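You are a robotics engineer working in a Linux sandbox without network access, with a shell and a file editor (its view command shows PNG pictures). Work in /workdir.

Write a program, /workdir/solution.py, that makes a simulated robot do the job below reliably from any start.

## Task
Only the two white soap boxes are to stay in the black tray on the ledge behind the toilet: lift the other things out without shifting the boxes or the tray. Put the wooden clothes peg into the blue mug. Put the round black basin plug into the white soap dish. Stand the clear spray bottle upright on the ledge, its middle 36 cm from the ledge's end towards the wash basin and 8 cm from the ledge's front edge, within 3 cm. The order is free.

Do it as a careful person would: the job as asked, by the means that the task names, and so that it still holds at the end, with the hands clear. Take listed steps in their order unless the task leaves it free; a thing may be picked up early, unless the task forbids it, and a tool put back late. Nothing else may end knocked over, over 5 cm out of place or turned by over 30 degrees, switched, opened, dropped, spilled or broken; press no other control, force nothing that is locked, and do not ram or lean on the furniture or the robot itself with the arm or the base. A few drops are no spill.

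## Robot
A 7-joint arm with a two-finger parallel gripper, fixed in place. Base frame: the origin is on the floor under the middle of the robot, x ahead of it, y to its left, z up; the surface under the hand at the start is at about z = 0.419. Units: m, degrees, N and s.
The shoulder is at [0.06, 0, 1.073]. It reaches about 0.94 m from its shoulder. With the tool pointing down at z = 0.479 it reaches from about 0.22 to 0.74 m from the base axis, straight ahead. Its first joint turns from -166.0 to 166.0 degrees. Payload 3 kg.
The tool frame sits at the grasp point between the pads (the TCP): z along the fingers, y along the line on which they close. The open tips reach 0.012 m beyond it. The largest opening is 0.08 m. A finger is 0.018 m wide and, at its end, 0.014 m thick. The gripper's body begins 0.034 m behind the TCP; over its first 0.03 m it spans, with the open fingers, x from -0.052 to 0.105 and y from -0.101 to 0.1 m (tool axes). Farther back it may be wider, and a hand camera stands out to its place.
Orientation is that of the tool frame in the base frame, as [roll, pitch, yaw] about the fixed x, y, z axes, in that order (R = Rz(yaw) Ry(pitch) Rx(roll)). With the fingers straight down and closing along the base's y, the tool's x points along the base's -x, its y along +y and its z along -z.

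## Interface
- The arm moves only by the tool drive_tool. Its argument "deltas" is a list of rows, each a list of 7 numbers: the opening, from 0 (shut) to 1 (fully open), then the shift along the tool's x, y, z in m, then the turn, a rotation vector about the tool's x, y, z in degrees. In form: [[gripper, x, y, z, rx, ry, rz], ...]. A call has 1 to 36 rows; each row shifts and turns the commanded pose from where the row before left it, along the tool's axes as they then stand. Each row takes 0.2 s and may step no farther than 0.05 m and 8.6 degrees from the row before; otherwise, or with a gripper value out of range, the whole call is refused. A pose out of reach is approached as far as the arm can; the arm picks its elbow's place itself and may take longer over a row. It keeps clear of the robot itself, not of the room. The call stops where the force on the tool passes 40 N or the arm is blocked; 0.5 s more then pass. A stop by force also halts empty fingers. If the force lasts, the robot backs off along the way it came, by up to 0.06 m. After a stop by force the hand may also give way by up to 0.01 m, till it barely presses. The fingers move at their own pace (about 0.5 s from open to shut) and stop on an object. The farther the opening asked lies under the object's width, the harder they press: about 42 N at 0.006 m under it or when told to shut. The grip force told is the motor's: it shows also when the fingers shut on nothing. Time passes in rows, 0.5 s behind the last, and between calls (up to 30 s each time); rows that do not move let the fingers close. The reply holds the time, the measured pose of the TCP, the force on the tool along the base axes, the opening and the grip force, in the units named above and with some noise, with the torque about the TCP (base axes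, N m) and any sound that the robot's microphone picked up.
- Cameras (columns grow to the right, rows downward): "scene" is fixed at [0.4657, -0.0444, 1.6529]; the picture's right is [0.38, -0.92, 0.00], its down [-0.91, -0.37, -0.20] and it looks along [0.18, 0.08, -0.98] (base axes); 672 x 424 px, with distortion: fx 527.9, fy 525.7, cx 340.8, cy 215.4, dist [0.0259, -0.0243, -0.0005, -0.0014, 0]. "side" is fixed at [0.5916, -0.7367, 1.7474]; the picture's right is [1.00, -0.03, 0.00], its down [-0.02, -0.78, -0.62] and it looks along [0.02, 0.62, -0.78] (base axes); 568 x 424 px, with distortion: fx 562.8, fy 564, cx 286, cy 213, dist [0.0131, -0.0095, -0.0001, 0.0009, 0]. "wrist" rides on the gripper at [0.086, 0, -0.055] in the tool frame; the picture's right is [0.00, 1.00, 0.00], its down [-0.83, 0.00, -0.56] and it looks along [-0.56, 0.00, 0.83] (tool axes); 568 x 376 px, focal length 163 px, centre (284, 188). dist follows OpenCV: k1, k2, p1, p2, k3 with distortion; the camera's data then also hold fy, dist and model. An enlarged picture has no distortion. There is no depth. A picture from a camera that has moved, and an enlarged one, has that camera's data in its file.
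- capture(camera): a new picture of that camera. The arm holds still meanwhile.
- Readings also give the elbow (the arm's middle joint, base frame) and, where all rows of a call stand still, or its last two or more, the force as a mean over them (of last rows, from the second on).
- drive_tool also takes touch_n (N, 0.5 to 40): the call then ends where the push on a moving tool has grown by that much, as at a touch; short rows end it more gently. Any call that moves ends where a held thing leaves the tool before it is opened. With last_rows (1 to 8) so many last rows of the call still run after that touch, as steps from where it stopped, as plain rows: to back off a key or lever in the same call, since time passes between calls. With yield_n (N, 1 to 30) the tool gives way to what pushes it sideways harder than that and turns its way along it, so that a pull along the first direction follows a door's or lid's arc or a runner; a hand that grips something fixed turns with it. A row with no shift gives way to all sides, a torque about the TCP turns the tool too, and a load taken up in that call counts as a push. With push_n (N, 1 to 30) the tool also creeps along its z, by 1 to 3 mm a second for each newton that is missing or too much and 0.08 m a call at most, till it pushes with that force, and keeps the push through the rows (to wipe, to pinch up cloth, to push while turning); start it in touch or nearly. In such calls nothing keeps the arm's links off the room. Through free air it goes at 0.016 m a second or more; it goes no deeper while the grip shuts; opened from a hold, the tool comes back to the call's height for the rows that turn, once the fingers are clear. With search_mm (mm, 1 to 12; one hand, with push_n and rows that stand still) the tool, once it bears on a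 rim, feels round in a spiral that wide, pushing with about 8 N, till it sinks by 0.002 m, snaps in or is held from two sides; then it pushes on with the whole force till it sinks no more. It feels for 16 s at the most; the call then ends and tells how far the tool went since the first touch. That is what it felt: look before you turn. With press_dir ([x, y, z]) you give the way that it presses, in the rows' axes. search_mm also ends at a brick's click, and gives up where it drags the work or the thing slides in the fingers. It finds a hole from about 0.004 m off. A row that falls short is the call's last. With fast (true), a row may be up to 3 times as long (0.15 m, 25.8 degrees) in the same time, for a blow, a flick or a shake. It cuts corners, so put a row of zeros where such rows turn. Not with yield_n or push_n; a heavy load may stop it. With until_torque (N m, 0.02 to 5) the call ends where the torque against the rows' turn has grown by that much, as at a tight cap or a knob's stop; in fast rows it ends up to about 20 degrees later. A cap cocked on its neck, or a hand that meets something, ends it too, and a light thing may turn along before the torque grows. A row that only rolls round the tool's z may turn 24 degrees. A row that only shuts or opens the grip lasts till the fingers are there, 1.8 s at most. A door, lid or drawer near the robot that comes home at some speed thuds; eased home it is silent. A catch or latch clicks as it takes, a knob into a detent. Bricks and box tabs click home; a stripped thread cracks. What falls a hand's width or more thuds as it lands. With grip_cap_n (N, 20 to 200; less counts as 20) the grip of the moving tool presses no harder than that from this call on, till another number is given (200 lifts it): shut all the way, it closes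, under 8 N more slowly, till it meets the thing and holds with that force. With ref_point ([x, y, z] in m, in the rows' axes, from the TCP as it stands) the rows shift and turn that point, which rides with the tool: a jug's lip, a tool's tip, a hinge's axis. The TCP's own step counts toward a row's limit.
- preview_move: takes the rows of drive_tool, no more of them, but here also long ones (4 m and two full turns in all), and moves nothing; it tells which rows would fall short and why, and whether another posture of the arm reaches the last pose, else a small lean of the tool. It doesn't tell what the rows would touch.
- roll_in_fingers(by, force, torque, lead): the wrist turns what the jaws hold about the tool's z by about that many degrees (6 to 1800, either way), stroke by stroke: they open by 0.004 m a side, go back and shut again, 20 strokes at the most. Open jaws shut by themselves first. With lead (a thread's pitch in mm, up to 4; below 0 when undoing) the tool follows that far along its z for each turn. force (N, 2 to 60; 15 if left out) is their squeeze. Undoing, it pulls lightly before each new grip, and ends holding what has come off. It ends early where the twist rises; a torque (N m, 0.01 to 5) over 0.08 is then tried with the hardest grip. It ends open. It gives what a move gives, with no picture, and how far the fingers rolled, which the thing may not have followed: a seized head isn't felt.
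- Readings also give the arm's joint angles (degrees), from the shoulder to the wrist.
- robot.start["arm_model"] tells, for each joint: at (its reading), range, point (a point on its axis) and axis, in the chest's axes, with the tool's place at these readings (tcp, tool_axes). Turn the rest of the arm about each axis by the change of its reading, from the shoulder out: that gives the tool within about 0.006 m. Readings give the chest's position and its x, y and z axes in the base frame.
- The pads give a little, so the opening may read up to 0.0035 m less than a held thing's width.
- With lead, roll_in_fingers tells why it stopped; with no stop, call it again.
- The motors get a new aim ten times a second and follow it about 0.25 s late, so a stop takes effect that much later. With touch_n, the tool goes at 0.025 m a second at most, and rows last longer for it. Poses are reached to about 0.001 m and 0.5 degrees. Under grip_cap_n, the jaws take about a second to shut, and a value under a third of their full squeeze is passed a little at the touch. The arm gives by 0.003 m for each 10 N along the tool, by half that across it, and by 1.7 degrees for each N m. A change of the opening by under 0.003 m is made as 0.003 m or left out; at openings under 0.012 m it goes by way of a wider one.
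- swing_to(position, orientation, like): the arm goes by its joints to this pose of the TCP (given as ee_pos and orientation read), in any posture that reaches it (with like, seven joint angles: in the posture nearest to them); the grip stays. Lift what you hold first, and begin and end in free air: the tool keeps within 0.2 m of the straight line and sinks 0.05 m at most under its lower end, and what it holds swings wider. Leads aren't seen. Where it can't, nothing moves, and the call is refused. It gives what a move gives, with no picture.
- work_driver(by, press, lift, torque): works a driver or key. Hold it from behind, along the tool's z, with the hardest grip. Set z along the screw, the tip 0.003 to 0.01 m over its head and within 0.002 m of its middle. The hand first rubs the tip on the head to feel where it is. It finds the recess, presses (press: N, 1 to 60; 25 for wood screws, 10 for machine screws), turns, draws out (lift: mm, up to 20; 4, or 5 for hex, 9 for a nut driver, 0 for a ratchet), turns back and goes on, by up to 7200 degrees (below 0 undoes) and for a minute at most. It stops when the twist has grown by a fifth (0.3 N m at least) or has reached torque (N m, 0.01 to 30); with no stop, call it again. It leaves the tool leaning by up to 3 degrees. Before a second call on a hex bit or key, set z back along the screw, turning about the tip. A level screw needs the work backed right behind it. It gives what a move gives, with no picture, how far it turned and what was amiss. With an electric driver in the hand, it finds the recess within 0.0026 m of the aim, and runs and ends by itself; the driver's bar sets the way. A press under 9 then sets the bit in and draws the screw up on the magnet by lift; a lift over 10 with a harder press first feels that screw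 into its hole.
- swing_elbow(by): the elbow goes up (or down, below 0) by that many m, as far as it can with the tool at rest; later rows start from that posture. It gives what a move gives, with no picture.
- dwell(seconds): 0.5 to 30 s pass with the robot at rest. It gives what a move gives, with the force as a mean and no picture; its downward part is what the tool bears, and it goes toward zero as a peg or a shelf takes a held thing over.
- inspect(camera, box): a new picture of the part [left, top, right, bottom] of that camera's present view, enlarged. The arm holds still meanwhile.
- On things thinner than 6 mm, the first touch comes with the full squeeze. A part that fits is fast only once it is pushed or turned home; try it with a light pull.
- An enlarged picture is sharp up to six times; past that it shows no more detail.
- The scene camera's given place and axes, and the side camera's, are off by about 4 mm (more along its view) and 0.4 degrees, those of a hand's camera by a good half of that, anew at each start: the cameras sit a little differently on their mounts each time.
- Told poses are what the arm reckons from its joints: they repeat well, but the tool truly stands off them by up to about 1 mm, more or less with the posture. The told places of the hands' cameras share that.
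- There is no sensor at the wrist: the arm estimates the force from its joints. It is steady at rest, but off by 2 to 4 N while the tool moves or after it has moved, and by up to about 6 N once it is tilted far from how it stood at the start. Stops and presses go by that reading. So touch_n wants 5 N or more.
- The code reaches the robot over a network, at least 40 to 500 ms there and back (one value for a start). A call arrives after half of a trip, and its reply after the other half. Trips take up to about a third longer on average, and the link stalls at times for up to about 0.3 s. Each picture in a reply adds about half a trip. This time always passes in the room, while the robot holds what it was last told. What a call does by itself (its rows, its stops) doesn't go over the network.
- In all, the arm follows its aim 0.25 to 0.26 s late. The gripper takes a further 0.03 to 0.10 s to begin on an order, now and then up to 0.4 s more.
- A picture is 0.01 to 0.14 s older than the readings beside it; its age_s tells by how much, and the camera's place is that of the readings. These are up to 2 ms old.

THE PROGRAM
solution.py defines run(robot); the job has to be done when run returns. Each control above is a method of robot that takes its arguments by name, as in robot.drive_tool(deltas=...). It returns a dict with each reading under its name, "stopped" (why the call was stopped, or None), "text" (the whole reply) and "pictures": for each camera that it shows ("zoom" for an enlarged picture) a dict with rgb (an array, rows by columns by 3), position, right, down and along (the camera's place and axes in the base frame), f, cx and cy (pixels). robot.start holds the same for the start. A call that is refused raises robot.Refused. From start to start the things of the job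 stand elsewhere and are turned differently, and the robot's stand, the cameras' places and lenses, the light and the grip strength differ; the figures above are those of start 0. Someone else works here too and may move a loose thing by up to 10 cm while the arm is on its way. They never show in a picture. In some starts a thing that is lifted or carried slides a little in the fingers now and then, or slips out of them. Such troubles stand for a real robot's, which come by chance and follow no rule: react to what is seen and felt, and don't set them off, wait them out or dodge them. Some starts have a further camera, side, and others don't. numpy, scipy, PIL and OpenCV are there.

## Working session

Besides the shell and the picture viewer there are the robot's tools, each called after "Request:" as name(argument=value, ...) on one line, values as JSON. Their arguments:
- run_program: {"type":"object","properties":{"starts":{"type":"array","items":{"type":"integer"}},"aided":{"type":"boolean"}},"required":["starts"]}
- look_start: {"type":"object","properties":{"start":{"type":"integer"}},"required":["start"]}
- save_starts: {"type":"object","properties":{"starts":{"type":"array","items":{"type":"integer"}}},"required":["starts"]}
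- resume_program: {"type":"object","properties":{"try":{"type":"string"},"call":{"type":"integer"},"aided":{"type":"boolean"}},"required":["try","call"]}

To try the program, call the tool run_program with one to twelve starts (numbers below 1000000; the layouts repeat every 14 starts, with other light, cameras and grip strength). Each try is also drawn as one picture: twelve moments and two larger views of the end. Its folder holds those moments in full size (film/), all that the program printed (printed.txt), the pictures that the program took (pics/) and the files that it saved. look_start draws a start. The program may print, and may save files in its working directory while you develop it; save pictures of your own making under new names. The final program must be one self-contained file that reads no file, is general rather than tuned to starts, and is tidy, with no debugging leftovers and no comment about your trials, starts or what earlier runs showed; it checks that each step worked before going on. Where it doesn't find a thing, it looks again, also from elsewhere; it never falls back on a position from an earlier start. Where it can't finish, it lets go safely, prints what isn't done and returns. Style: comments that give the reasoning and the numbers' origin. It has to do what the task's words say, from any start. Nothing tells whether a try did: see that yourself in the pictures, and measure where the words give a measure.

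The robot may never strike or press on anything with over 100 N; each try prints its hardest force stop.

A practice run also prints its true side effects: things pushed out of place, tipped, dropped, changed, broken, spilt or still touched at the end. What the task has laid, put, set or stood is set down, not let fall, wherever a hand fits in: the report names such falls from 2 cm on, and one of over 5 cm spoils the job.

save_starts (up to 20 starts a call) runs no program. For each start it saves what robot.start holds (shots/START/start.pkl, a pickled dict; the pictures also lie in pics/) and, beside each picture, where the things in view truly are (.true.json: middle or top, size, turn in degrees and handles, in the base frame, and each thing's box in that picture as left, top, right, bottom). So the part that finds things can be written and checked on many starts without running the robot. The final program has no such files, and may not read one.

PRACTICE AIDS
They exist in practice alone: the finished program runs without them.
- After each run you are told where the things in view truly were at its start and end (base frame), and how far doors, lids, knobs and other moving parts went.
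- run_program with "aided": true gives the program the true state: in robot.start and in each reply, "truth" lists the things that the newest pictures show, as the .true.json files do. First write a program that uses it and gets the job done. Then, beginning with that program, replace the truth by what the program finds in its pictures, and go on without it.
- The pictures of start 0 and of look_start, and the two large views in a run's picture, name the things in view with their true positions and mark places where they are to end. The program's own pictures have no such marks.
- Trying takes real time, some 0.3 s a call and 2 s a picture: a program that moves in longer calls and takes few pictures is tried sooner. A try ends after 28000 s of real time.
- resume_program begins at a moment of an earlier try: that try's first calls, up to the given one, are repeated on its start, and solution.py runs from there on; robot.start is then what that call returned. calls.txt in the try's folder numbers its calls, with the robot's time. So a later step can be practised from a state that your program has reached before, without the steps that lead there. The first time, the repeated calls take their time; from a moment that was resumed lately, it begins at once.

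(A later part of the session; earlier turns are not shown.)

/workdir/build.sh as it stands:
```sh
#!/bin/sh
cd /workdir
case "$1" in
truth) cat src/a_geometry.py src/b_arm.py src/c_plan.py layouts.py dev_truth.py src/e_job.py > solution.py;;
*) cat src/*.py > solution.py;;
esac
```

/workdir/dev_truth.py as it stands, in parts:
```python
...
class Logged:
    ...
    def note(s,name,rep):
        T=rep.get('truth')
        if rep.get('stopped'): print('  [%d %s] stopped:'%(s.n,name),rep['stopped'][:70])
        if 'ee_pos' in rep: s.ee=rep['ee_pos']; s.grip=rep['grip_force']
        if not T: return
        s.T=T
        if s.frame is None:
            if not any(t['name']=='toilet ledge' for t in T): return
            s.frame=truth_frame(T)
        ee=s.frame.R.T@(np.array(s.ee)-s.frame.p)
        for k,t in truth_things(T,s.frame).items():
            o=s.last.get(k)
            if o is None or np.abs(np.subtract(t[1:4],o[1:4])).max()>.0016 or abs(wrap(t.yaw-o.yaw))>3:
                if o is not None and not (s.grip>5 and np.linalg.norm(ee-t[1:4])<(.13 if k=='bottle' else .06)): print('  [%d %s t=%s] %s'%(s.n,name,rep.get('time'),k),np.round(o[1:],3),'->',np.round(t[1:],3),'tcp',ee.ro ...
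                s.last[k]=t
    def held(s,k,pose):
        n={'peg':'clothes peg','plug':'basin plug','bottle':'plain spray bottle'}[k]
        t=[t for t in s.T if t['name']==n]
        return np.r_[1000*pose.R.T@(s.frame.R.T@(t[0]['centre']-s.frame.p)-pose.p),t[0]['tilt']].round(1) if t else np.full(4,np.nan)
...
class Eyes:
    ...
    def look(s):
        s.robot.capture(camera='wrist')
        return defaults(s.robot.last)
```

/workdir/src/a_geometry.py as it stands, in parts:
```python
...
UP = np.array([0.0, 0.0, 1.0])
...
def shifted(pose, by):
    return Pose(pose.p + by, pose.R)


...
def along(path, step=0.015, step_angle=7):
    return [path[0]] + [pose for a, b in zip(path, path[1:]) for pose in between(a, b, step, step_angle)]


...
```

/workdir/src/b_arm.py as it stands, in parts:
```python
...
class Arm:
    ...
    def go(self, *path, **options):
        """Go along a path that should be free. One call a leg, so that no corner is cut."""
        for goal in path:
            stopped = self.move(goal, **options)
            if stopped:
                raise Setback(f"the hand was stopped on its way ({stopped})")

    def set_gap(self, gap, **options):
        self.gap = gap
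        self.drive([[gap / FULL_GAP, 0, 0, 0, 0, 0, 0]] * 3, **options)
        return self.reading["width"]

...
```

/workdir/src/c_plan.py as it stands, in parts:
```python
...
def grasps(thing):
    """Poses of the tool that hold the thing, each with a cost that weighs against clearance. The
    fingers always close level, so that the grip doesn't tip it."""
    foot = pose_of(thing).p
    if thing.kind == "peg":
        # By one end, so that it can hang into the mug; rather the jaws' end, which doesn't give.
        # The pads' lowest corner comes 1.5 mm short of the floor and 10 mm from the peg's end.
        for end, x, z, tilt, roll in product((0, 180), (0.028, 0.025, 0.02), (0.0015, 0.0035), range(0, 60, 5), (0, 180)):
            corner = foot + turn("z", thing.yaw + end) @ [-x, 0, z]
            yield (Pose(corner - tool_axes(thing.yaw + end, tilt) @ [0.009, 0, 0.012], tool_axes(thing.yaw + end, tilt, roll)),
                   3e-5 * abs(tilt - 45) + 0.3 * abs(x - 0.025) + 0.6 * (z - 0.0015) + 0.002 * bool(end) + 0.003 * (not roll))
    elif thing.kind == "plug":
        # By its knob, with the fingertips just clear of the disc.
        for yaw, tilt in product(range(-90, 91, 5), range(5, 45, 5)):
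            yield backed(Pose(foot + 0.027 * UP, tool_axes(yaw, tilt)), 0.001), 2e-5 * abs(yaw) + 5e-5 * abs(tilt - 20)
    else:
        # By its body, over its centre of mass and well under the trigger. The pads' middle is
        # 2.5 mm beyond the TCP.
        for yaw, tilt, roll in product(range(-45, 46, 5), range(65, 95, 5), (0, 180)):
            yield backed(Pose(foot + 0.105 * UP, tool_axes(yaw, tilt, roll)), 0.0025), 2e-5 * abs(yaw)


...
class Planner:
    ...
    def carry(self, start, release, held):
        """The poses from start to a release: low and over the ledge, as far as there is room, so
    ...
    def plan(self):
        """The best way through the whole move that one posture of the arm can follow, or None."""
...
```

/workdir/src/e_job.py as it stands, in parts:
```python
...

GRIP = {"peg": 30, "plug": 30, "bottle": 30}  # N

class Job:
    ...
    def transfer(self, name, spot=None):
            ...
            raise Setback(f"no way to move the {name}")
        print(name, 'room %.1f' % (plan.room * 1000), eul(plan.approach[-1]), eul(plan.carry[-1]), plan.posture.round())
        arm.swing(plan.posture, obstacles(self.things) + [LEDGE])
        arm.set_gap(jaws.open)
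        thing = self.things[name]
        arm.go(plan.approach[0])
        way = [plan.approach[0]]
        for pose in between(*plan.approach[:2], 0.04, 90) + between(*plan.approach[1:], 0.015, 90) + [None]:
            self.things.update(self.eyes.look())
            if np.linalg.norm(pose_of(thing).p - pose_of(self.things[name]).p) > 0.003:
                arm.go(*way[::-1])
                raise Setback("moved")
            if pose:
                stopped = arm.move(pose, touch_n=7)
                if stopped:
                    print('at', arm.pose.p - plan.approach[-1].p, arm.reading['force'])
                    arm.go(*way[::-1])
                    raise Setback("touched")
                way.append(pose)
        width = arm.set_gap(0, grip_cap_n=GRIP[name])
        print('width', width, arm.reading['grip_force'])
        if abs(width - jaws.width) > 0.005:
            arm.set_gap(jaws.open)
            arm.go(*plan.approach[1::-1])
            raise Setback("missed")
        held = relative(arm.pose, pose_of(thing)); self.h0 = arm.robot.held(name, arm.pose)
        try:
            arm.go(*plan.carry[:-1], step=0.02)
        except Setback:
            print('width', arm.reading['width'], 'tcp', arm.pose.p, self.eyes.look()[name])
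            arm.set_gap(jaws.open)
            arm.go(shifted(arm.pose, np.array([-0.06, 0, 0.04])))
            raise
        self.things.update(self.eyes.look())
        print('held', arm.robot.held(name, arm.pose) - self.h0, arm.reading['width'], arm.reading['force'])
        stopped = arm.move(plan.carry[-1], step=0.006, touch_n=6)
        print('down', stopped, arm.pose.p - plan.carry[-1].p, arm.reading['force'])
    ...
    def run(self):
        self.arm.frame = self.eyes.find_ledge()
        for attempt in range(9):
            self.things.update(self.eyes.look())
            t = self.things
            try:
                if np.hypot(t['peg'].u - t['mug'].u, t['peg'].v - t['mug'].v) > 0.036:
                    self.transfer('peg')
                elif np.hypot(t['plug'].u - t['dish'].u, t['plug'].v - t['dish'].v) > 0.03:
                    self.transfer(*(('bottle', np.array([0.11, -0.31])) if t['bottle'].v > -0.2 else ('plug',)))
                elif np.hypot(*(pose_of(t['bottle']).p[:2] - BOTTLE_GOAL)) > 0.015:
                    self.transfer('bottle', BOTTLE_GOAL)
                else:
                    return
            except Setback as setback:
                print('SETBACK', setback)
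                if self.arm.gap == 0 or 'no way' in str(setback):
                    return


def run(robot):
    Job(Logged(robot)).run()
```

View /workdir/runs/009_start1/film.png

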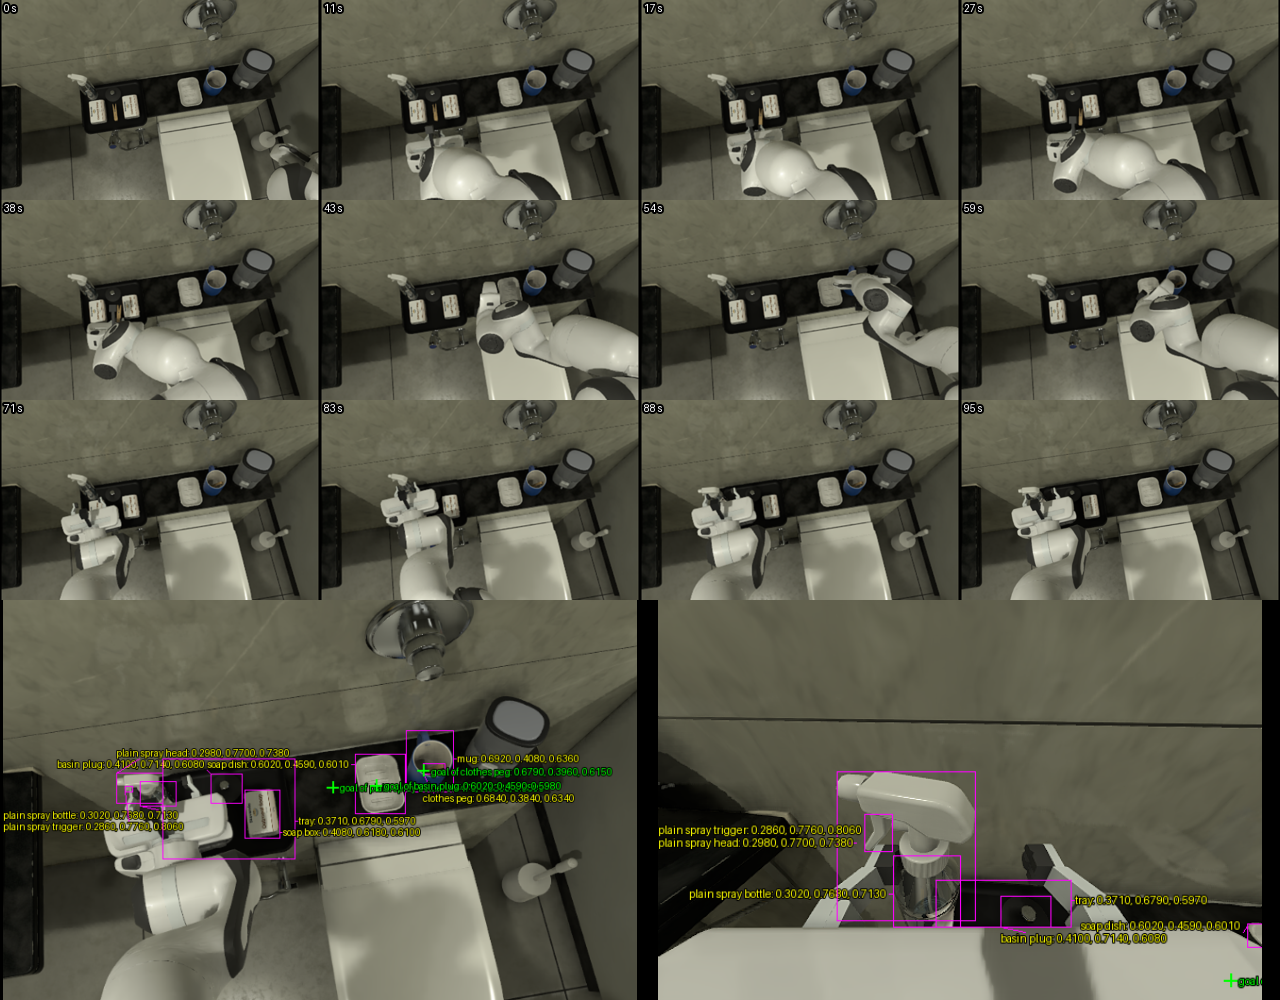

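```bash
cd /workdir
python - <<'E'
s=open('src/e_job.py').read()
old=s[s.index("        try:\n            arm.go(*plan.carry[:-1]"):s.index("        self.things.update(self.eyes.look())\n        print('held'")]
new='''        try:
            last = self.h0
            for k, pose in enumerate(along([arm.pose] + plan.carry[:-1], 0.02, 15)[1:]):
                arm.go(pose, step=0.01)
                h = arm.robot.held(name, arm.pose)
                if np.abs(h - last)[:3].max() > 2.2:
                    print('   slide at leg', k, 'tcp', arm.pose.p.round(3), h - last, arm.reading['width'], arm.reading['time'])
                    last = h
        except Setback:
            print('   lost at leg', k, 'width', arm.reading['width'], 'tcp', arm.pose.p, arm.robot.held(name, arm.pose) - last, np.round(self.eyes.look()[name][1:], 3))
            arm.set_gap(jaws.open)
            arm.go(shifted(arm.pose, np.array([-0.06, 0, 0.04 * (name != 'bottle')])))
            raise
'''
s=s.replace(old,new)
s=s.replace("self.transfer(*(('bottle', np.array([0.11, -0.31])) if t['bottle'].v > -0.2 else ('plug',)))","self.transfer('plug')")
s=s.replace("print('width', width, arm.reading['grip_force'])","print('width', width, arm.reading['grip_force'], arm.reading['time'])")
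s=s.replace("def run(robot):\n","def run(robot):\n    import sys, warnings; warnings.simplefilter('ignore'); sys.stdout = open('log.txt', 'w', buffering=1)\n")
s=s.replace("abs(width - jaws.width) > 0.005","not -0.009 < width - jaws.width < 0.003")
open('src/e_job.py','w').write(s)
s=open('src/c_plan.py').read()
s=s.replace("foot + 0.105 * UP","foot + 0.09 * UP")
open('src/c_plan.py','w').write(s)
s=open('dev_truth.py').read()
s=s.replace("(.13 if k=='bottle' else .06)","(.13 if k=='bottle' else .08)")
s=s.replace("s.robot.capture(camera='wrist')\n","s.n=getattr(s,'n',0)+1\n        if s.n%3==1: s.robot.capture(camera='wrist')\n")
open('dev_truth.py','w').write(s)
E
./build.sh truth; python t_plan.py 0 12 | grep -E 'bottle|tray'
```

```text
   bottle room 8.6 play 16 g (0,80,180) off [ 0.035 -0.05   0.134] lane [0.12  0.142] rel (-10,80,180) [ 0.078 -0.36   0.09 ] [  74.   70.  -41.  101. -124.   41.   11.] 0.7s
   plug/tray room 7.2 play 28 g (20,20,0) off [ 0.064 -0.142  0.114] lane [0.112 0.103] rel (-40,20,0) [ 0.067 -0.449  0.037] [ 18.  53.   1. 106.   3.   1.  -5.] 0.7s
   bottle room 8.3 play 8 g (-5,85,180) off [ 0.034 -0.045  0.159] lane [0.119 0.142] rel (0,85,180) [ 0.078 -0.36   0.09 ] [-19.  82.  50. 130. 153.  75. -55.] 5.6s
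   plug/tray room 7.2 play 30 g (20,20,0) off [ 0.063 -0.141  0.114] lane [0.111 0.103] rel (-40,20,0) [ 0.066 -0.448  0.037] [ 14.  52.  17. 114. -53.   1.  11.] 0.6s
```

Request:
run_program(starts=[2,4,5,6,8,9,11,12], aided=true)

```text
start 2: the program ran to its end; ended at 145 s after 129 calls; force stops 0; side effects: ledge tray was pushed out of place; picture: runs/010_start2/film.png
truly, at the start (base frame, m): clothes peg middle [0.665, 0.211, 0.598], turned 0.0 degrees; mug middle [0.728, -0.209, 0.636], turned 0.0 degrees; plain spray bottle middle [0.755, 0.3, 0.675], turned -110.0 degrees; toilet ledge top [0.713, -0.11, 0.589], turned -90.0 degrees; basin plug middle [0.745, 0.215, 0.608], turned -90.0 degrees; soap dish middle [0.7, -0.109, 0.601], turned 0.0 degrees; plain spray head middle [0.757, 0.305, 0.699], turned -110.0 degrees; plain spray trigger middle [0.764, 0.323, 0.767], turned to -0.0 degrees (shut 0.0, open 22.0); soap box middle [0.675, 0.282, 0.61], turned 0.0 degrees; beige jaw middle [0.661, 0.219, 0.598], turned to -0.0 degrees (shut 0.0, open 16.0); soap box middle [0.675, 0.148, 0.61], turned 0.0 degrees; tray middle [0.692, 0.217, 0.597], turned -90.0 degrees; flush button middle [0.735, -0.14, 0.998], slid to -0.0 (shut 0.0, open 0.012)
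truly, at the end (base frame, m): clothes peg middle [0.705, -0.221, 0.633], turned 45.0 degrees; mug middle [0.728, -0.209, 0.636], turned 0.0 degrees; plain spray bottle middle [0.712, -0.009, 0.675], turned -118.0 degrees; toilet ledge top [0.713, -0.11, 0.589], turned -90.0 degrees; basin plug middle [0.702, -0.109, 0.613], turned -150.0 degrees; soap dish middle [0.7, -0.109, 0.601], turned 0.0 degrees; soap box middle [0.646, 0.015, 0.61], turned -14.0 degrees; plain spray head middle [0.715, -0.003, 0.699], turned -118.0 degrees; plain spray trigger middle [0.724, 0.013, 0.767], turned to -0.0 degrees (shut 0.0, open 22.0); tray middle [0.683, 0.092, 0.597], turned -97.0 degrees; soap box middle [0.674, 0.16, 0.61], turned -7.0 degrees; beige jaw middle [0.699, -0.227, 0.634], turned to -0.0 degrees (shut 0.0, open 16.0); dispenser key middle [0.687, -0.328, 0.639], slid to -0.0 (shut 0.0, open 0.008); hand spray trigger middle [0.61, 0.252, 0.465], turned to -0.0 degrees (shut 0.0, open 10.0); hand spray middle [0.568, 0.252, 0.445], turned -90.0 degrees; flush button middle [0.735, -0.14, 0.998], slid to -0.0 (shut 0.0, open 0.012)
truly, parts that move: plain spray trigger turns from 0 (shut) to 22 (open) degrees: -0 at the start, -0 to -0 on the way, -0 at the end; beige jaw turns from 0 (shut) to 16 (open) degrees: -0 at the start, -0 to -0 on the way, -0 at the end; flush button slides from 0 (shut) to 12 (open) mm: -0 at the start, -0 to -0 on the way, -0 at the end; hand spray trigger turns from 0 (shut) to 10 (open) degrees: -0 at the start, -0 to -0 on the way, -0 at the end; angle valve knob turns from 0 (shut) to 90 (open) degrees: 90 at the start, 90 to 90 on the way, 90 at the end; dispenser key slides from 0 (shut) to 8 (open) mm: -0 at the start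, -0 to -0 on the way, -0 at the end; toilet lid turns from 0 (shut) to 99 (open) degrees: -0 at the start, -0 to -0 on the way, -0 at the end

start 4: the program ran to its end; ended at 159 s after 133 calls; force stops 0; side effects: none; picture: runs/010_start4/film.png
truly, at the start (base frame, m): clothes peg middle [0.665, 0.261, 0.598], turned 0.0 degrees; mug middle [0.703, -0.18, 0.636], turned 0.0 degrees; plain spray bottle middle [0.755, 0.35, 0.675], turned -110.0 degrees; toilet ledge top [0.713, -0.06, 0.589], turned -90.0 degrees; basin plug middle [0.745, 0.265, 0.608], turned -90.0 degrees; soap dish middle [0.675, -0.08, 0.601], turned 0.0 degrees; plain spray head middle [0.757, 0.355, 0.699], turned -110.0 degrees; plain spray trigger middle [0.764, 0.373, 0.767], turned to -0.0 degrees (shut 0.0, open 22.0); flush button middle [0.735, -0.09, 0.998], slid to -0.0 (shut 0.0, open 0.012); soap box middle [0.675, 0.198, 0.61], turned 0.0 degrees; beige jaw middle [0.662, 0.269, 0.598], turned to -0.0 degrees (shut 0.0, open 16.0); soap box middle [0.675, 0.332, 0.61], turned 0.0 degrees; tray middle [0.692, 0.267, 0.597], turned -90.0 degrees
truly, at the end (base frame, m): clothes peg middle [0.674, -0.182, 0.629], turned 18.0 degrees; mug middle [0.703, -0.18, 0.636], turned 0.0 degrees; plain spray bottle middle [0.714, 0.04, 0.671], turned -115.0 degrees; toilet ledge top [0.713, -0.06, 0.589], turned -90.0 degrees; basin plug middle [0.675, -0.079, 0.613], turned -150.0 degrees; soap dish middle [0.675, -0.08, 0.601], turned 0.0 degrees; plain spray head middle [0.716, 0.045, 0.695], turned -115.0 degrees; plain spray trigger middle [0.725, 0.062, 0.763], turned to -0.0 degrees (shut 0.0, open 22.0); soap box middle [0.675, 0.198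, 0.61], turned 0.0 degrees; beige jaw middle [0.675, -0.19, 0.632], turned to -0.0 degrees (shut 0.0, open 16.0); tray middle [0.692, 0.267, 0.597], turned -90.0 degrees; soap box middle [0.675, 0.332, 0.61], turned 0.0 degrees; hand spray trigger middle [0.61, 0.302, 0.465], turned to -0.0 degrees (shut 0.0, open 10.0); hand spray middle [0.568, 0.302, 0.445], turned -90.0 degrees; dispenser key middle [0.662, -0.299, 0.639], slid to -0.0 (shut 0.0, open 0.008); flush button middle [0.735, -0.09, 0.998], slid to -0.0 (shut 0.0, open 0.012)
truly, parts that move: plain spray trigger turns from 0 (shut) to 22 (open) degrees: -0 at the start, -0 to -0 on the way, -0 at the end; flush button slides from 0 (shut) to 12 (open) mm: -0 at the start, -0 to -0 on the way, -0 at the end; beige jaw turns from 0 (shut) to 16 (open) degrees: -0 at the start, -0 to -0 on the way, -0 at the end; hand spray trigger turns from 0 (shut) to 10 (open) degrees: -0 at the start, -0 to -0 on the way, -0 at the end; angle valve knob turns from 0 (shut) to 90 (open) degrees: 90 at the start, 90 to 90 on the way, 90 at the end; dispenser key slides from 0 (shut) to 8 (open) mm: -0 at the start, -0 to -0 on the way, -0 at the end; toilet lid turns from 0 (shut) to 99 (open) degrees: -0 at the start, -0 to -0 on the way, -0 at the end; toilet seat turns from 0 (shut) to 97 (open) degrees: -0 at the start, -0 to -0 on the way, -0 at the end

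start 5: the program ran to its end; ended at 167 s after 133 calls; force stops 0; side effects: none; picture: runs/010_start5/film.png
truly, at the start (base frame, m): clothes peg middle [0.321, 0.62, 0.598], turned 45.0 degrees; mug middle [0.66, 0.334, 0.636], turned 45.0 degrees; plain spray bottle middle [0.322, 0.746, 0.675], turned -65.0 degrees; toilet ledge top [0.582, 0.427, 0.589], turned -45.0 degrees; basin plug middle [0.375, 0.679, 0.608], turned -45.0 degrees; soap dish middle [0.569, 0.385, 0.601], turned 45.0 degrees; flush button middle [0.618, 0.42, 0.998], slid to -0.0 (shut 0.0, open 0.012); dispenser lid middle [0.76, 0.23, 0.771], turned -80.0 degrees; dispenser key middle [0.715, 0.222, 0.639], slid to -0.0 (shut 0.0, open 0.008); wall soap dispenser middle [0.753, 0.228, 0.677], turned -80.0 degrees
truly, at the end (base frame, m): clothes peg middle [0.663, 0.325, 0.634], turned 160.0 degrees; mug middle [0.66, 0.334, 0.636], turned 45.0 degrees; plain spray bottle middle [0.511, 0.498, 0.671], turned -68.0 degrees; toilet ledge top [0.582, 0.427, 0.589], turned -45.0 degrees; basin plug middle [0.569, 0.387, 0.613], turned -104.0 degrees; soap dish middle [0.569, 0.385, 0.601], turned 45.0 degrees; plain spray head middle [0.509, 0.504, 0.695], turned -68.0 degrees; plain spray trigger middle [0.502, 0.521, 0.763], turned to -0.0 degrees (shut 0.0, open 22.0); soap box middle [0.373, 0.582, 0.61], turned 45.0 degrees; tray middle [0.336, 0.643, 0.597], turned -45.0 degrees; beige jaw middle [0.668, 0.319, 0.635], turned to -0.0 degrees (shut 0.0, open 16.0); soap box middle [0.278, 0.677, 0.61], turned 45.0 degrees; hand spray middle [0.223, 0.58, 0.445], turned -45.0 degrees; dispenser key middle [0.715, 0.222, 0.639], slid to -0.0 (shut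 0.0, open 0.008); flush button middle [0.618, 0.42, 0.998], slid to -0.0 (shut 0.0, open 0.012); wall soap dispenser middle [0.753, 0.228, 0.677], turned -80.0 degrees
truly, parts that move: flush button slides from 0 (shut) to 12 (open) mm: -0 at the start, -0 to -0 on the way, -0 at the end; dispenser key slides from 0 (shut) to 8 (open) mm: -0 at the start, -0 to -0 on the way, -0 at the end; beige jaw turns from 0 (shut) to 16 (open) degrees: -0 at the start, -0 to -0 on the way, -0 at the end; plain spray trigger turns from 0 (shut) to 22 (open) degrees: -0 at the start, -0 to -0 on the way, -0 at the end; angle valve knob turns from 0 (shut) to 90 (open) degrees: 90 at the start, 90 to 90 on the way, 90 at the end; toilet lid turns from 0 (shut) to 99 (open) degrees: -0 at the start, -0 to -0 on the way, -0 at the end; toilet seat turns from 0 (shut) to 97 (open) degrees: -0 at the start, -0 to -0 on the way, -0 at the end

start 6: the program ran to its end; ended at 159 s after 135 calls; force stops 0; side effects: none; picture: runs/010_start6/film.png
truly, at the start (base frame, m): clothes peg middle [0.665, 0.211, 0.598], turned 0.0 degrees; mug middle [0.701, -0.23, 0.636], turned 0.0 degrees; plain spray bottle middle [0.755, 0.3, 0.675], turned -110.0 degrees; toilet ledge top [0.714, -0.11, 0.589], turned -90.0 degrees; basin plug middle [0.745, 0.215, 0.608], turned -90.0 degrees; soap dish middle [0.731, -0.119, 0.601], turned -15.0 degrees
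truly, at the end (base frame, m): clothes peg middle [0.681, -0.242, 0.633], turned 74.0 degrees; mug middle [0.701, -0.23, 0.636], turned 0.0 degrees; plain spray bottle middle [0.714, -0.011, 0.671], turned -121.0 degrees; toilet ledge top [0.714, -0.11, 0.589], turned -90.0 degrees; basin plug middle [0.718, -0.116, 0.613], turned -70.0 degrees; soap dish middle [0.731, -0.119, 0.601], turned -15.0 degrees; plain spray head middle [0.718, -0.006, 0.695], turned -121.0 degrees; plain spray trigger middle [0.727, 0.011, 0.763], turned to -0.0 degrees (shut 0.0, open 22.0); soap box middle [0.675, 0.148, 0.61], turned 0.0 degrees; tray middle [0.692, 0.217, 0.597], turned -90.0 degrees; beige jaw middle [0.679, -0.25, 0.633], turned to -0.0 degrees (shut 0.0, open 16.0); soap box middle [0.675, 0.282, 0.61], turned 0.0 degrees; hand spray trigger middle [0.61, 0.252, 0.465], turned to -0.0 degrees (shut 0.0, open 10.0); hand spray middle [0.568, 0.252, 0.445], turned -90.0 degrees; dispenser key middle [0.661, -0.349, 0.639], slid to -0.0 (shut 0.0, open 0.008); flush button middle [0.735, -0.14, 0.998], slid to -0.0 (shut 0.0, open 0.012)
truly, parts that move: beige jaw turns from 0 (shut) to 16 (open) degrees: -0 at the start, -0 to -0 on the way, -0 at the end; hand spray trigger turns from 0 (shut) to 10 (open) degrees: -0 at the start, -0 to -0 on the way, -0 at the end; angle valve knob turns from 0 (shut) to 90 (open) degrees: 90 at the start, 90 to 90 on the way, 90 at the end; flush button slides from 0 (shut) to 12 (open) mm: -0 at the start, -0 to -0 on the way, -0 at the end; dispenser key slides from 0 (shut) to 8 (open) mm: -0 at the start, -0 to -0 on the way, -0 at the end; toilet lid turns from 0 (shut) to 99 (open) degrees: -0 at the start, -0 to -0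 on the way, -0 at the end; plain spray trigger turns from 0 (shut) to 22 (open) degrees: -0 at the start, -0 to -0 on the way, -0 at the end

start 8: the program ran to its end; ended at 150 s after 134 calls; force stops 0; side effects: none; picture: runs/010_start8/film.png
truly, at the start (base frame, m): clothes peg middle [0.715, 0.211, 0.598], turned 0.0 degrees; mug middle [0.778, -0.265, 0.636], turned 0.0 degrees; plain spray bottle middle [0.805, 0.3, 0.675], turned -110.0 degrees; toilet ledge top [0.763, -0.11, 0.589], turned -90.0 degrees; basin plug middle [0.795, 0.215, 0.608], turned -90.0 degrees; soap dish middle [0.75, -0.128, 0.601], turned 95.0 degrees
truly, at the end (base frame, m): clothes peg middle [0.759, -0.279, 0.633], turned 62.0 degrees; mug middle [0.778, -0.265, 0.636], turned 0.0 degrees; plain spray bottle middle [0.764, -0.011, 0.671], turned -118.0 degrees; toilet ledge top [0.763, -0.11, 0.589], turned -90.0 degrees; basin plug middle [0.75, -0.129, 0.613], turned -130.0 degrees; soap dish middle [0.75, -0.128, 0.601], turned 95.0 degrees; plain spray head middle [0.767, -0.005, 0.695], turned -118.0 degrees; plain spray trigger middle [0.776, 0.012, 0.763], turned to -0.0 degrees (shut 0.0, open 22.0); soap box middle [0.725, 0.148, 0.61], turned 0.0 degrees; tray middle [0.742, 0.217, 0.597], turned -90.0 degrees; soap box middle [0.725, 0.282, 0.61], turned 0.0 degrees; beige jaw middle [0.756, -0.286, 0.634], turned to -0.0 degrees (shut 0.0, open 16.0); hand spray trigger middle [0.66, 0.252, 0.465], turned to -0.0 degrees (shut 0.0, open 10.0); hand spray middle [0.618, 0.252, 0.445], turned -90.0 degrees; flush button middle [0.785, -0.14, 0.998], slid to -0.0 (shut 0.0, open 0.012); dispenser key middle [0.737, -0.384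, 0.639], slid to -0.0 (shut 0.0, open 0.008)
truly, parts that move: beige jaw turns from 0 (shut) to 16 (open) degrees: -0 at the start, -0 to -0 on the way, -0 at the end; hand spray trigger turns from 0 (shut) to 10 (open) degrees: -0 at the start, -0 to -0 on the way, -0 at the end; angle valve knob turns from 0 (shut) to 90 (open) degrees: 90 at the start, 90 to 90 on the way, 90 at the end; flush button slides from 0 (shut) to 12 (open) mm: -0 at the start, -0 to -0 on the way, -0 at the end; toilet lid turns from 0 (shut) to 99 (open) degrees: -0 at the start, -0 to -0 on the way, -0 at the end; dispenser key slides from 0 (shut) to 8 (open) mm: -0 at the start, -0 to -0 on the way, -0 at the end; plain spray trigger turns from 0 (shut) to 22 (open) degrees: -0 at the start, -0 to -0 on the way, -0 at the end

start 9: the program ran to its end; ended at 198 s after 136 calls; force stops 0; side effects: none; picture: runs/010_start9/film.png
truly, at the start (base frame, m): clothes peg middle [0.62, -0.321, 0.598], turned -45.0 degrees; mug middle [0.333, -0.696, 0.636], turned -45.0 degrees; plain spray bottle middle [0.746, -0.322, 0.675], turned -155.0 degrees; toilet ledge top [0.427, -0.582, 0.589], turned -135.0 degrees; basin plug middle [0.679, -0.375, 0.608], turned -135.0 degrees; soap dish middle [0.406, -0.59, 0.601], turned -1.0 degrees; flush button middle [0.42, -0.618, 0.998], slid to -0.0 (shut 0.0, open 0.012); soap box middle [0.582, -0.373, 0.61], turned -45.0 degrees; plain spray head middle [0.751, -0.319, 0.699], turned -155.0 degrees
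truly, at the end (base frame, m): clothes peg middle [0.308, -0.687, 0.633], turned 1.0 degrees; mug middle [0.333, -0.696, 0.636], turned -45.0 degrees; plain spray bottle middle [0.497, -0.51, 0.671], turned -171.0 degrees; toilet ledge top [0.427, -0.582, 0.589], turned -135.0 degrees; basin plug middle [0.406, -0.589, 0.613], turned -180.0 degrees; soap dish middle [0.406, -0.59, 0.601], turned -1.0 degrees; plain spray head middle [0.503, -0.509, 0.695], turned -171.0 degrees; plain spray trigger middle [0.521, -0.506, 0.763], turned to -0.0 degrees (shut 0.0, open 22.0); soap box middle [0.582, -0.373, 0.61], turned -45.0 degrees; tray middle [0.643, -0.336, 0.597], turned -135.0 degrees; soap box middle [0.677, -0.278, 0.61], turned -45.0 degrees; beige jaw middle [0.3, -0.687, 0.634], turned to -0.0 degrees (shut 0.0, open 16.0); hand spray trigger middle [0.609, -0.253, 0.465], turned to -0.0 degrees (shut 0.0, open 10.0); hand spray middle [0.58, -0.223, 0.445], turned -135.0 degrees; flush button middle [0.42, -0.618, 0.998], slid to -0.0 (shut 0.0, open 0.012); dispenser key middle [0.22, -0.752, 0.639], slid to -0.0 (shut 0.0, open 0.008)
truly, parts that move: flush button slides from 0 (shut) to 12 (open) mm: -0 at the start, -0 to -0 on the way, -0 at the end; beige jaw turns from 0 (shut) to 16 (open) degrees: -0 at the start, -0 to -0 on the way, -0 at the end; hand spray trigger turns from 0 (shut) to 10 (open) degrees: -0 at the start, -0 to -0 on the way, -0 at the end; angle valve knob turns from 0 (shut) to 90 (open) degrees: 90 at the start, 90 to 90 on the way, 90 at the end; toilet lid turns from 0 (shut) to 99 (open) degrees: -0 at the start, -0 to -0 on the way, -0 at the end; dispenser key slides from 0 (shut) to 8 (open) mm: -0 at the start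, -0 to -0 on the way, -0 at the end; toilet seat turns from 0 (shut) to 97 (open) degrees: -0 at the start, -0 to -0 on the way, -0 at the end; plain spray trigger turns from 0 (shut) to 22 (open) degrees: -0 at the start, -0 to -0 on the way, -0 at the end

start 11: the program ran to its end; ended at 182 s after 133 calls; force stops 0; side effects: none; picture: runs/010_start11/film.png
truly, at the start (base frame, m): clothes peg middle [0.715, 0.211, 0.598], turned 0.0 degrees; mug middle [0.778, -0.257, 0.636], turned 0.0 degrees; plain spray bottle middle [0.805, 0.3, 0.675], turned -110.0 degrees; toilet ledge top [0.764, -0.11, 0.589], turned -90.0 degrees; basin plug middle [0.795, 0.215, 0.608], turned -90.0 degrees; soap dish middle [0.717, -0.122, 0.601], turned 92.0 degrees; plain spray head middle [0.807, 0.306, 0.699], turned -110.0 degrees; plain spray trigger middle [0.814, 0.324, 0.767], turned to -0.0 degrees (shut 0.0, open 22.0); soap box middle [0.725, 0.282, 0.61], turned 0.0 degrees
truly, at the end (base frame, m): clothes peg middle [0.76, -0.27, 0.633], turned 53.0 degrees; mug middle [0.778, -0.257, 0.636], turned 0.0 degrees; plain spray bottle middle [0.764, -0.01, 0.671], turned -121.0 degrees; toilet ledge top [0.764, -0.11, 0.589], turned -90.0 degrees; basin plug middle [0.719, -0.123, 0.613], turned -115.0 degrees; soap dish middle [0.717, -0.122, 0.601], turned 92.0 degrees; plain spray head middle [0.767, -0.005, 0.695], turned -121.0 degrees; plain spray trigger middle [0.777, 0.012, 0.763], turned to -0.0 degrees (shut 0.0, open 22.0); soap box middle [0.725, 0.148, 0.61], turned 0.0 degrees; tray middle [0.742, 0.217, 0.597], turned -90.0 degrees; beige jaw middle [0.757, -0.278, 0.634], turned to -0.0 degrees (shut 0.0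, open 16.0); soap box middle [0.725, 0.282, 0.61], turned 0.0 degrees; hand spray middle [0.618, 0.252, 0.445], turned -90.0 degrees; flush button middle [0.785, -0.14, 0.998], slid to -0.0 (shut 0.0, open 0.012); dispenser key middle [0.738, -0.376, 0.639], slid to -0.0 (shut 0.0, open 0.008); toilet lid middle [0.4, -0.127, 0.412], turned to -0.0 degrees (shut 0.0, open 99.0)
truly, parts that move: plain spray trigger turns from 0 (shut) to 22 (open) degrees: -0 at the start, -0 to -0 on the way, -0 at the end; beige jaw turns from 0 (shut) to 16 (open) degrees: -0 at the start, -0 to -0 on the way, -0 at the end; flush button slides from 0 (shut) to 12 (open) mm: -0 at the start, -0 to -0 on the way, -0 at the end; angle valve knob turns from 0 (shut) to 90 (open) degrees: 90 at the start, 90 to 90 on the way, 90 at the end; toilet lid turns from 0 (shut) to 99 (open) degrees: -0 at the start, -0 to -0 on the way, -0 at the end; dispenser key slides from 0 (shut) to 8 (open) mm: -0 at the start, -0 to -0 on the way, -0 at the end; toilet seat turns from 0 (shut) to 97 (open) degrees: -0 at the start, -0 to -0 on the way, -0 at the end

start 12: the program ran to its end; ended at 190 s after 132 calls; force stops 0; side effects: none; picture: runs/010_start12/film.png
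truly, at the start (base frame, m): clothes peg middle [0.497, 0.372, 0.598], turned 45.0 degrees; mug middle [0.831, 0.128, 0.636], turned 45.0 degrees; plain spray bottle middle [0.498, 0.499, 0.675], turned -65.0 degrees; toilet ledge top [0.759, 0.18, 0.589], turned -45.0 degrees; basin plug middle [0.551, 0.432, 0.608], turned -45.0 degrees; soap dish middle [0.741, 0.178, 0.601], turned 45.0 degrees; plain spray head middle [0.496, 0.504, 0.699], turned -65.0 degrees; plain spray trigger middle [0.488, 0.521, 0.767], turned to -0.0 degrees (shut 0.0, open 22.0); soap box middle [0.454, 0.429, 0.61], turned 45.0 degrees; beige jaw middle [0.49, 0.375, 0.598], turned to -0.0 degrees (shut 0.0, open 16.0); tray middle [0.512, 0.395, 0.597], turned -45.0 degrees
truly, at the end (base frame, m): clothes peg middle [0.836, 0.125, 0.632], turned -178.0 degrees; mug middle [0.831, 0.128, 0.636], turned 45.0 degrees; plain spray bottle middle [0.688, 0.251, 0.671], turned -60.0 degrees; toilet ledge top [0.759, 0.18, 0.589], turned -45.0 degrees; basin plug middle [0.741, 0.179, 0.613], turned -105.0 degrees; soap dish middle [0.741, 0.178, 0.601], turned 45.0 degrees; plain spray head middle [0.685, 0.257, 0.695], turned -60.0 degrees; plain spray trigger middle [0.675, 0.273, 0.763], turned to -0.0 degrees (shut 0.0, open 22.0); soap box middle [0.549, 0.335, 0.61], turned 45.0 degrees; beige jaw middle [0.837, 0.118, 0.635], turned to -0.0 degrees (shut 0.0, open 16.0); tray middle [0.512, 0.395, 0.597], turned -45.0 degrees; soap box middle [0.454, 0.429, 0.61], turned 45.0 degrees; dispenser key middle [0.887, 0.015, 0.639], slid to -0.0 (shut 0.0, open 0.008); hand spray trigger middle [0.429, 0.362, 0.465], turned to -0.0 degrees (shut 0.0, open 10.0); hand spray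 middle [0.4, 0.333, 0.445], turned -45.0 degrees; wall soap dispenser middle [0.924, 0.022, 0.677], turned -80.0 degrees
truly, parts that move: plain spray trigger turns from 0 (shut) to 22 (open) degrees: -0 at the start, -0 to -0 on the way, -0 at the end; beige jaw turns from 0 (shut) to 16 (open) degrees: -0 at the start, -0 to -0 on the way, -0 at the end; hand spray trigger turns from 0 (shut) to 10 (open) degrees: -0 at the start, -0 to -0 on the way, -0 at the end; angle valve knob turns from 0 (shut) to 90 (open) degrees: 90 at the start, 90 to 90 on the way, 90 at the end; flush button slides from 0 (shut) to 12 (open) mm: -0 at the start, -0 to -0 on the way, -0 at the end; dispenser key slides from 0 (shut) to 8 (open) mm: -0 at the start, -0 to -0 on the way, -0 at the end; toilet lid turns from 0 (shut) to 99 (open) degrees: -0 at the start, -0 to -0 on the way, -0 at the end
```

```bash
cd /workdir; for s in 2 4 5 6 8 9 11 12; do echo == $s; grep -vE '^held|^down None|tcp \[.* 0\.(1[01]|1[56]).?\]$|room' runs/010_start$s/log.txt | cut -c1-150 | head -16; done
```

```text
== 2
width 0.0128 28.0 18.8
width 0.0129 23.0 71.2
  [86 drive_tool] stopped: stopped in row 12: the force on the tool changed by as much as was ask
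down stopped in row 12: the force on the tool changed by as much as was asked; the commanded pose now lies on the row's line, as far along as the tool
width 0.0436 26.2 119.4
   slide at leg 0 tcp [ 0.119 -0.05   0.111] [-12.6   0.3   2.6   0. ] 0.0436 120.6
  [106 drive_tool t=122.6] bottle [ 0.122 -0.05   0.023 72.   ] -> [ 0.121 -0.051  0.006 72.   ] tcp [ 0.119 -0.051  0.142]
   slide at leg 2 tcp [ 0.119 -0.051  0.142] [-31.4   0.2   4.6   1. ] 0.0435 122.6
  [108 drive_tool t=124.4] bottle [ 0.121 -0.051  0.006 72.   ] -> [ 0.118 -0.07   0.006 72.   ] tcp [ 0.116 -0.07   0.142]
  [109 drive_tool t=125.4] bottle [ 0.118 -0.07   0.006 72.   ] -> [ 0.117 -0.088  0.007 71.   ] tcp [ 0.114 -0.088  0.143]
  [110 drive_tool t=126.6] bottle [ 0.117 -0.088  0.007 71.   ] -> [ 0.114 -0.109  0.006 70.   ] tcp [ 0.112 -0.109  0.142]
  [111 drive_tool t=127.6] bottle [ 0.114 -0.109  0.006 70.   ] -> [ 0.111 -0.127  0.007 70.   ] tcp [ 0.109 -0.127  0.143]
  [112 drive_tool t=128.8] bottle [ 0.111 -0.127  0.007 70.   ] -> [ 0.108 -0.148  0.006 69.   ] tcp [ 0.107 -0.148  0.142]
  [113 drive_tool t=129.7] bottle [ 0.108 -0.148  0.006 69.   ] -> [ 0.106 -0.166  0.006 68.   ] tcp [ 0.104 -0.166  0.142]
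  [113 drive_tool t=129.7] box2 [ 0.042 -0.202  0.004  0.   ] -> [ 0.039 -0.207  0.004 -5.   ] tcp [ 0.104 -0.166  0.142]
  [114 drive_tool t=130.8] bottle [ 0.106 -0.166  0.006 68.   ] -> [ 0.104 -0.186  0.007 68.   ] tcp [ 0.102 -0.186  0.143]
== 4
width 0.0127 25.0 19.8
   slide at leg 31 tcp [ 0.049 -0.58   0.18 ] [-0.3  0.3  2.6 87. ] 0.0127 54.2
width 0.0132 25.0 77.6
width 0.0437 25.1 129.4
== 5
width 0.0129 30.1 21.1
   slide at leg 21 tcp [ 0.03  -0.413  0.159] [ 0.   1.   2.5 79. ] 0.0126 46.4
width 0.0123 30.1 82.7
width 0.0431 29.7 136.2
   slide at leg 9 tcp [ 0.104 -0.166  0.142] [-4.  -0.6  1.2  0. ] 0.0428 147.8
   slide at leg 13 tcp [ 0.093 -0.243  0.143] [-2.4  0.2  0.8  1. ] 0.0428 152.4
   slide at leg 15 tcp [ 0.088 -0.282  0.143] [-3.4  0.2 -0.5  0. ] 0.0428 154.8
   slide at leg 19 tcp [ 0.078 -0.359  0.143] [-2.9 -0.4  1.3  0. ] 0.0428 159.3
  [129 drive_tool] stopped: stopped in row 9: the force on the tool changed by as much as was aske
down stopped in row 9: the force on the tool changed by as much as was asked; the commanded pose now lies on the row's line, as far along as the tool 
== 6
width 0.0129 21.8 20.7
width 0.0129 22.0 76.2
  [91 drive_tool t=106.1] plug [ 0.086 -0.467  0.009  0.   ] -> [ 0.084 -0.466  0.003  0.   ] tcp [ 0.085 -0.466  0.037]
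width 0.0437 21.5 130.3
== 8
width 0.0127 25.1 18.4
width 0.0134 24.9 72.9
width 0.0432 24.5 122.6
   slide at leg 3 tcp [ 0.119 -0.05   0.143] [-2.3 -0.2  0.4  0. ] 0.043 126.4
  [130 drive_tool] stopped: stopped in row 9: the force on the tool changed by as much as was aske
down stopped in row 9: the force on the tool changed by as much as was asked; the commanded pose now lies on the row's line, as far along as the tool 
== 9
width 0.0128 25.2 27.5
width 0.0128 31.5 97.0
width 0.0433 28.1 162.6
== 11
width 0.0126 32.1 23.1
   slide at leg 17 tcp [ 0.01  -0.388  0.128] [-0.8 -0.7  2.7 70. ] 0.0126 45.5
width 0.0126 31.9 90.0
  [90 drive_tool] stopped: stopped in row 11: the force on the tool changed by as much as was ask
down stopped in row 11: the force on the tool changed by as much as was asked; the commanded pose now lies on the row's line, as far along as the tool
width 0.043 32.1 148.1
== 12
width 0.0128 32.3 23.7
width 0.0124 32.2 89.5
  [87 drive_tool] stopped: stopped in row 12: the force on the tool changed by as much as was ask
down stopped in row 12: the force on the tool changed by as much as was asked; the commanded pose now lies on the row's line, as far along as the tool
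width 0.0432 32.3 155.6
```

```bash
cd /workdir; grep -n -B1 -A3 -E '^(8[7-9]|9[0-2]) ' runs/010_start2/calls.txt | head -20; python - <<'E'
s=open('src/e_job.py').read()
s=s.replace('"bottle": 30}','"bottle": 200}')
s=s.replace("0.02, 15)[1:]):","0.006 if name == 'bottle' else 0.02, 15)[1:]):")
s=s.replace("if np.abs(h - last)[:3].max() > 2.2:","if np.abs(h - last)[:3].max() > 1.6 + (name != 'bottle'):")
s=s.replace("                    last = h\n","                    last = h\n                    if name == 'bottle' and h[0] - self.h0[0] < -30: raise SystemExit\n")
open('src/e_job.py','w').write(s)
s=open('dev_truth.py').read()
s=s.replace("(.13 if k=='bottle' else .08)","(.16 if k=='bottle' else .08)")
open('dev_truth.py','w').write(s)
E
./build.sh truth; grep -n 'bottle room' -B3 runs/010_start2/log.txt | cut -c1-120
```

```text
86-86 98.5 s drive_tool
87:87 99.9 s drive_tool
88:88 101.0 s drive_tool
89:89 101.8 s drive_tool
90:90 101.9 s capture
91:91 104.8 s swing_to
92:92 106.9 s swing_to
93-93 108.3 s drive_tool
94-94 109.1 s drive_tool
95-95 110.5 s drive_tool
8-held [0.1 0.  1.  3. ] 0.0126 [-0.7, 1.1, -3.1]
9-  [86 drive_tool] stopped: stopped in row 12: the force on the tool changed by as much as was ask
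10-down stopped in row 12: the force on the tool changed by as much as was asked; the commanded pose now lies on the row
11:bottle room 8.6 (0,80,180) (-10,80,180) [  74.   70.  -41.  101. -124.   41.   11.]
```

Request:
run_program(starts=[2,1], aided=true)

```text
start 2: the program ran to its end; ended at 177 s after 173 calls; force stops 0; side effects: none; picture: runs/011_start2/film.png
truly, at the start (base frame, m): clothes peg middle [0.665, 0.211, 0.598], turned 0.0 degrees; mug middle [0.728, -0.209, 0.636], turned 0.0 degrees; plain spray bottle middle [0.755, 0.3, 0.675], turned -110.0 degrees; toilet ledge top [0.713, -0.11, 0.589], turned -90.0 degrees; basin plug middle [0.745, 0.215, 0.608], turned -90.0 degrees; soap dish middle [0.7, -0.109, 0.601], turned 0.0 degrees; plain spray head middle [0.757, 0.305, 0.699], turned -110.0 degrees; plain spray trigger middle [0.764, 0.323, 0.767], turned to -0.0 degrees (shut 0.0, open 22.0); soap box middle [0.675, 0.282, 0.61], turned 0.0 degrees; beige jaw middle [0.661, 0.219, 0.598], turned to -0.0 degrees (shut 0.0, open 16.0); soap box middle [0.675, 0.148, 0.61], turned 0.0 degrees; tray middle [0.692, 0.217, 0.597], turned -90.0 degrees; flush button middle [0.735, -0.14, 0.998], slid to -0.0 (shut 0.0, open 0.012)
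truly, at the end (base frame, m): clothes peg middle [0.708, -0.222, 0.633], turned 63.0 degrees; mug middle [0.728, -0.209, 0.636], turned 0.0 degrees; plain spray bottle middle [0.712, -0.009, 0.671], turned -118.0 degrees; toilet ledge top [0.713, -0.11, 0.589], turned -90.0 degrees; basin plug middle [0.7, -0.109, 0.613], turned -150.0 degrees; soap dish middle [0.7, -0.109, 0.601], turned 0.0 degrees; plain spray head middle [0.715, -0.004, 0.695], turned -118.0 degrees; plain spray trigger middle [0.724, 0.013, 0.763], turned to -0.0 degrees (shut 0.0, open 22.0); soap box middle [0.661, 0.14, 0.61], turned -3.0 degrees; tray middle [0.692, 0.217, 0.597], turned -90.0 degrees; beige jaw middle [0.705, -0.229, 0.633], turned to -0.0 degrees (shut 0.0, open 16.0); soap box middle [0.675, 0.282, 0.61], turned 0.0 degrees; hand spray trigger middle [0.61, 0.252, 0.465], turned to -0.0 degrees (shut 0.0, open 10.0); dispenser key middle [0.687, -0.328, 0.639], slid to -0.0 (shut 0.0, open 0.008); hand spray middle [0.568, 0.252, 0.445], turned -90.0 degrees; flush button middle [0.735, -0.14, 0.998], slid to -0.0 (shut 0.0, open 0.012)
truly, parts that move: plain spray trigger turns from 0 (shut) to 22 (open) degrees: -0 at the start, -0 to -0 on the way, -0 at the end; beige jaw turns from 0 (shut) to 16 (open) degrees: -0 at the start, -0 to -0 on the way, -0 at the end; flush button slides from 0 (shut) to 12 (open) mm: -0 at the start, -0 to -0 on the way, -0 at the end; hand spray trigger turns from 0 (shut) to 10 (open) degrees: -0 at the start, -0 to -0 on the way, -0 at the end; angle valve knob turns from 0 (shut) to 90 (open) degrees: 90 at the start, 90 to 90 on the way, 90 at the end; dispenser key slides from 0 (shut) to 8 (open) mm: -0 at the start, -0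 to -0 on the way, -0 at the end; toilet lid turns from 0 (shut) to 99 (open) degrees: -0 at the start, -0 to -0 on the way, -0 at the end

start 1: the program ran to its end; ended at 227 s after 174 calls; force stops 0; side effects: none; picture: runs/011_start1/film.png
truly, at the start (base frame, m): clothes peg middle [0.356, 0.655, 0.598], turned 45.0 degrees; mug middle [0.692, 0.408, 0.636], turned 45.0 degrees; plain spray bottle middle [0.357, 0.781, 0.675], turned -65.0 degrees; toilet ledge top [0.617, 0.462, 0.589], turned -45.0 degrees; basin plug middle [0.41, 0.714, 0.608], turned -45.0 degrees; soap dish middle [0.602, 0.459, 0.601], turned 45.0 degrees; dispenser lid middle [0.793, 0.304, 0.771], turned -80.0 degrees; flush button middle [0.654, 0.456, 0.998], slid to -0.0 (shut 0.0, open 0.012)
truly, at the end (base frame, m): clothes peg middle [0.668, 0.386, 0.631], turned 55.0 degrees; mug middle [0.692, 0.408, 0.636], turned 45.0 degrees; plain spray bottle middle [0.547, 0.531, 0.671], turned -77.0 degrees; toilet ledge top [0.617, 0.462, 0.589], turned -45.0 degrees; basin plug middle [0.602, 0.458, 0.613], turned -105.0 degrees; soap dish middle [0.602, 0.459, 0.601], turned 45.0 degrees; plain spray head middle [0.545, 0.537, 0.695], turned -77.0 degrees; plain spray trigger middle [0.541, 0.556, 0.763], turned to -0.0 degrees (shut 0.0, open 22.0); soap box middle [0.408, 0.617, 0.61], turned 45.0 degrees; beige jaw middle [0.674, 0.382, 0.635], turned to -0.0 degrees (shut 0.0, open 16.0); tray middle [0.371, 0.678, 0.597], turned -45.0 degrees; soap box middle [0.313, 0.712, 0.61], turned 45.0 degrees; dispenser key middle [0.747, 0.296, 0.639], slid to -0.0 (shut 0.0, open 0.008); hand spray trigger middle [0.288, 0.645, 0.465],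 turned to -0.0 degrees (shut 0.0, open 10.0); hand spray middle [0.259, 0.615, 0.445], turned -45.0 degrees; flush button middle [0.654, 0.456, 0.998], slid to -0.0 (shut 0.0, open 0.012)
truly, parts that move: flush button slides from 0 (shut) to 12 (open) mm: -0 at the start, -0 to -0 on the way, -0 at the end; dispenser key slides from 0 (shut) to 8 (open) mm: -0 at the start, -0 to -0 on the way, -0 at the end; beige jaw turns from 0 (shut) to 16 (open) degrees: -0 at the start, -0 to -0 on the way, -0 at the end; toilet lid turns from 0 (shut) to 99 (open) degrees: -0 at the start, -0 to -0 on the way, -0 at the end; hand spray trigger turns from 0 (shut) to 10 (open) degrees: -0 at the start, -0 to -0 on the way, -0 at the end; angle valve knob turns from 0 (shut) to 90 (open) degrees: 90 at the start, 90 to 90 on the way, 90 at the end; plain spray trigger turns from 0 (shut) to 22 (open) degrees: -0 at the start, -0 to -0 on the way, -0 at the end
```

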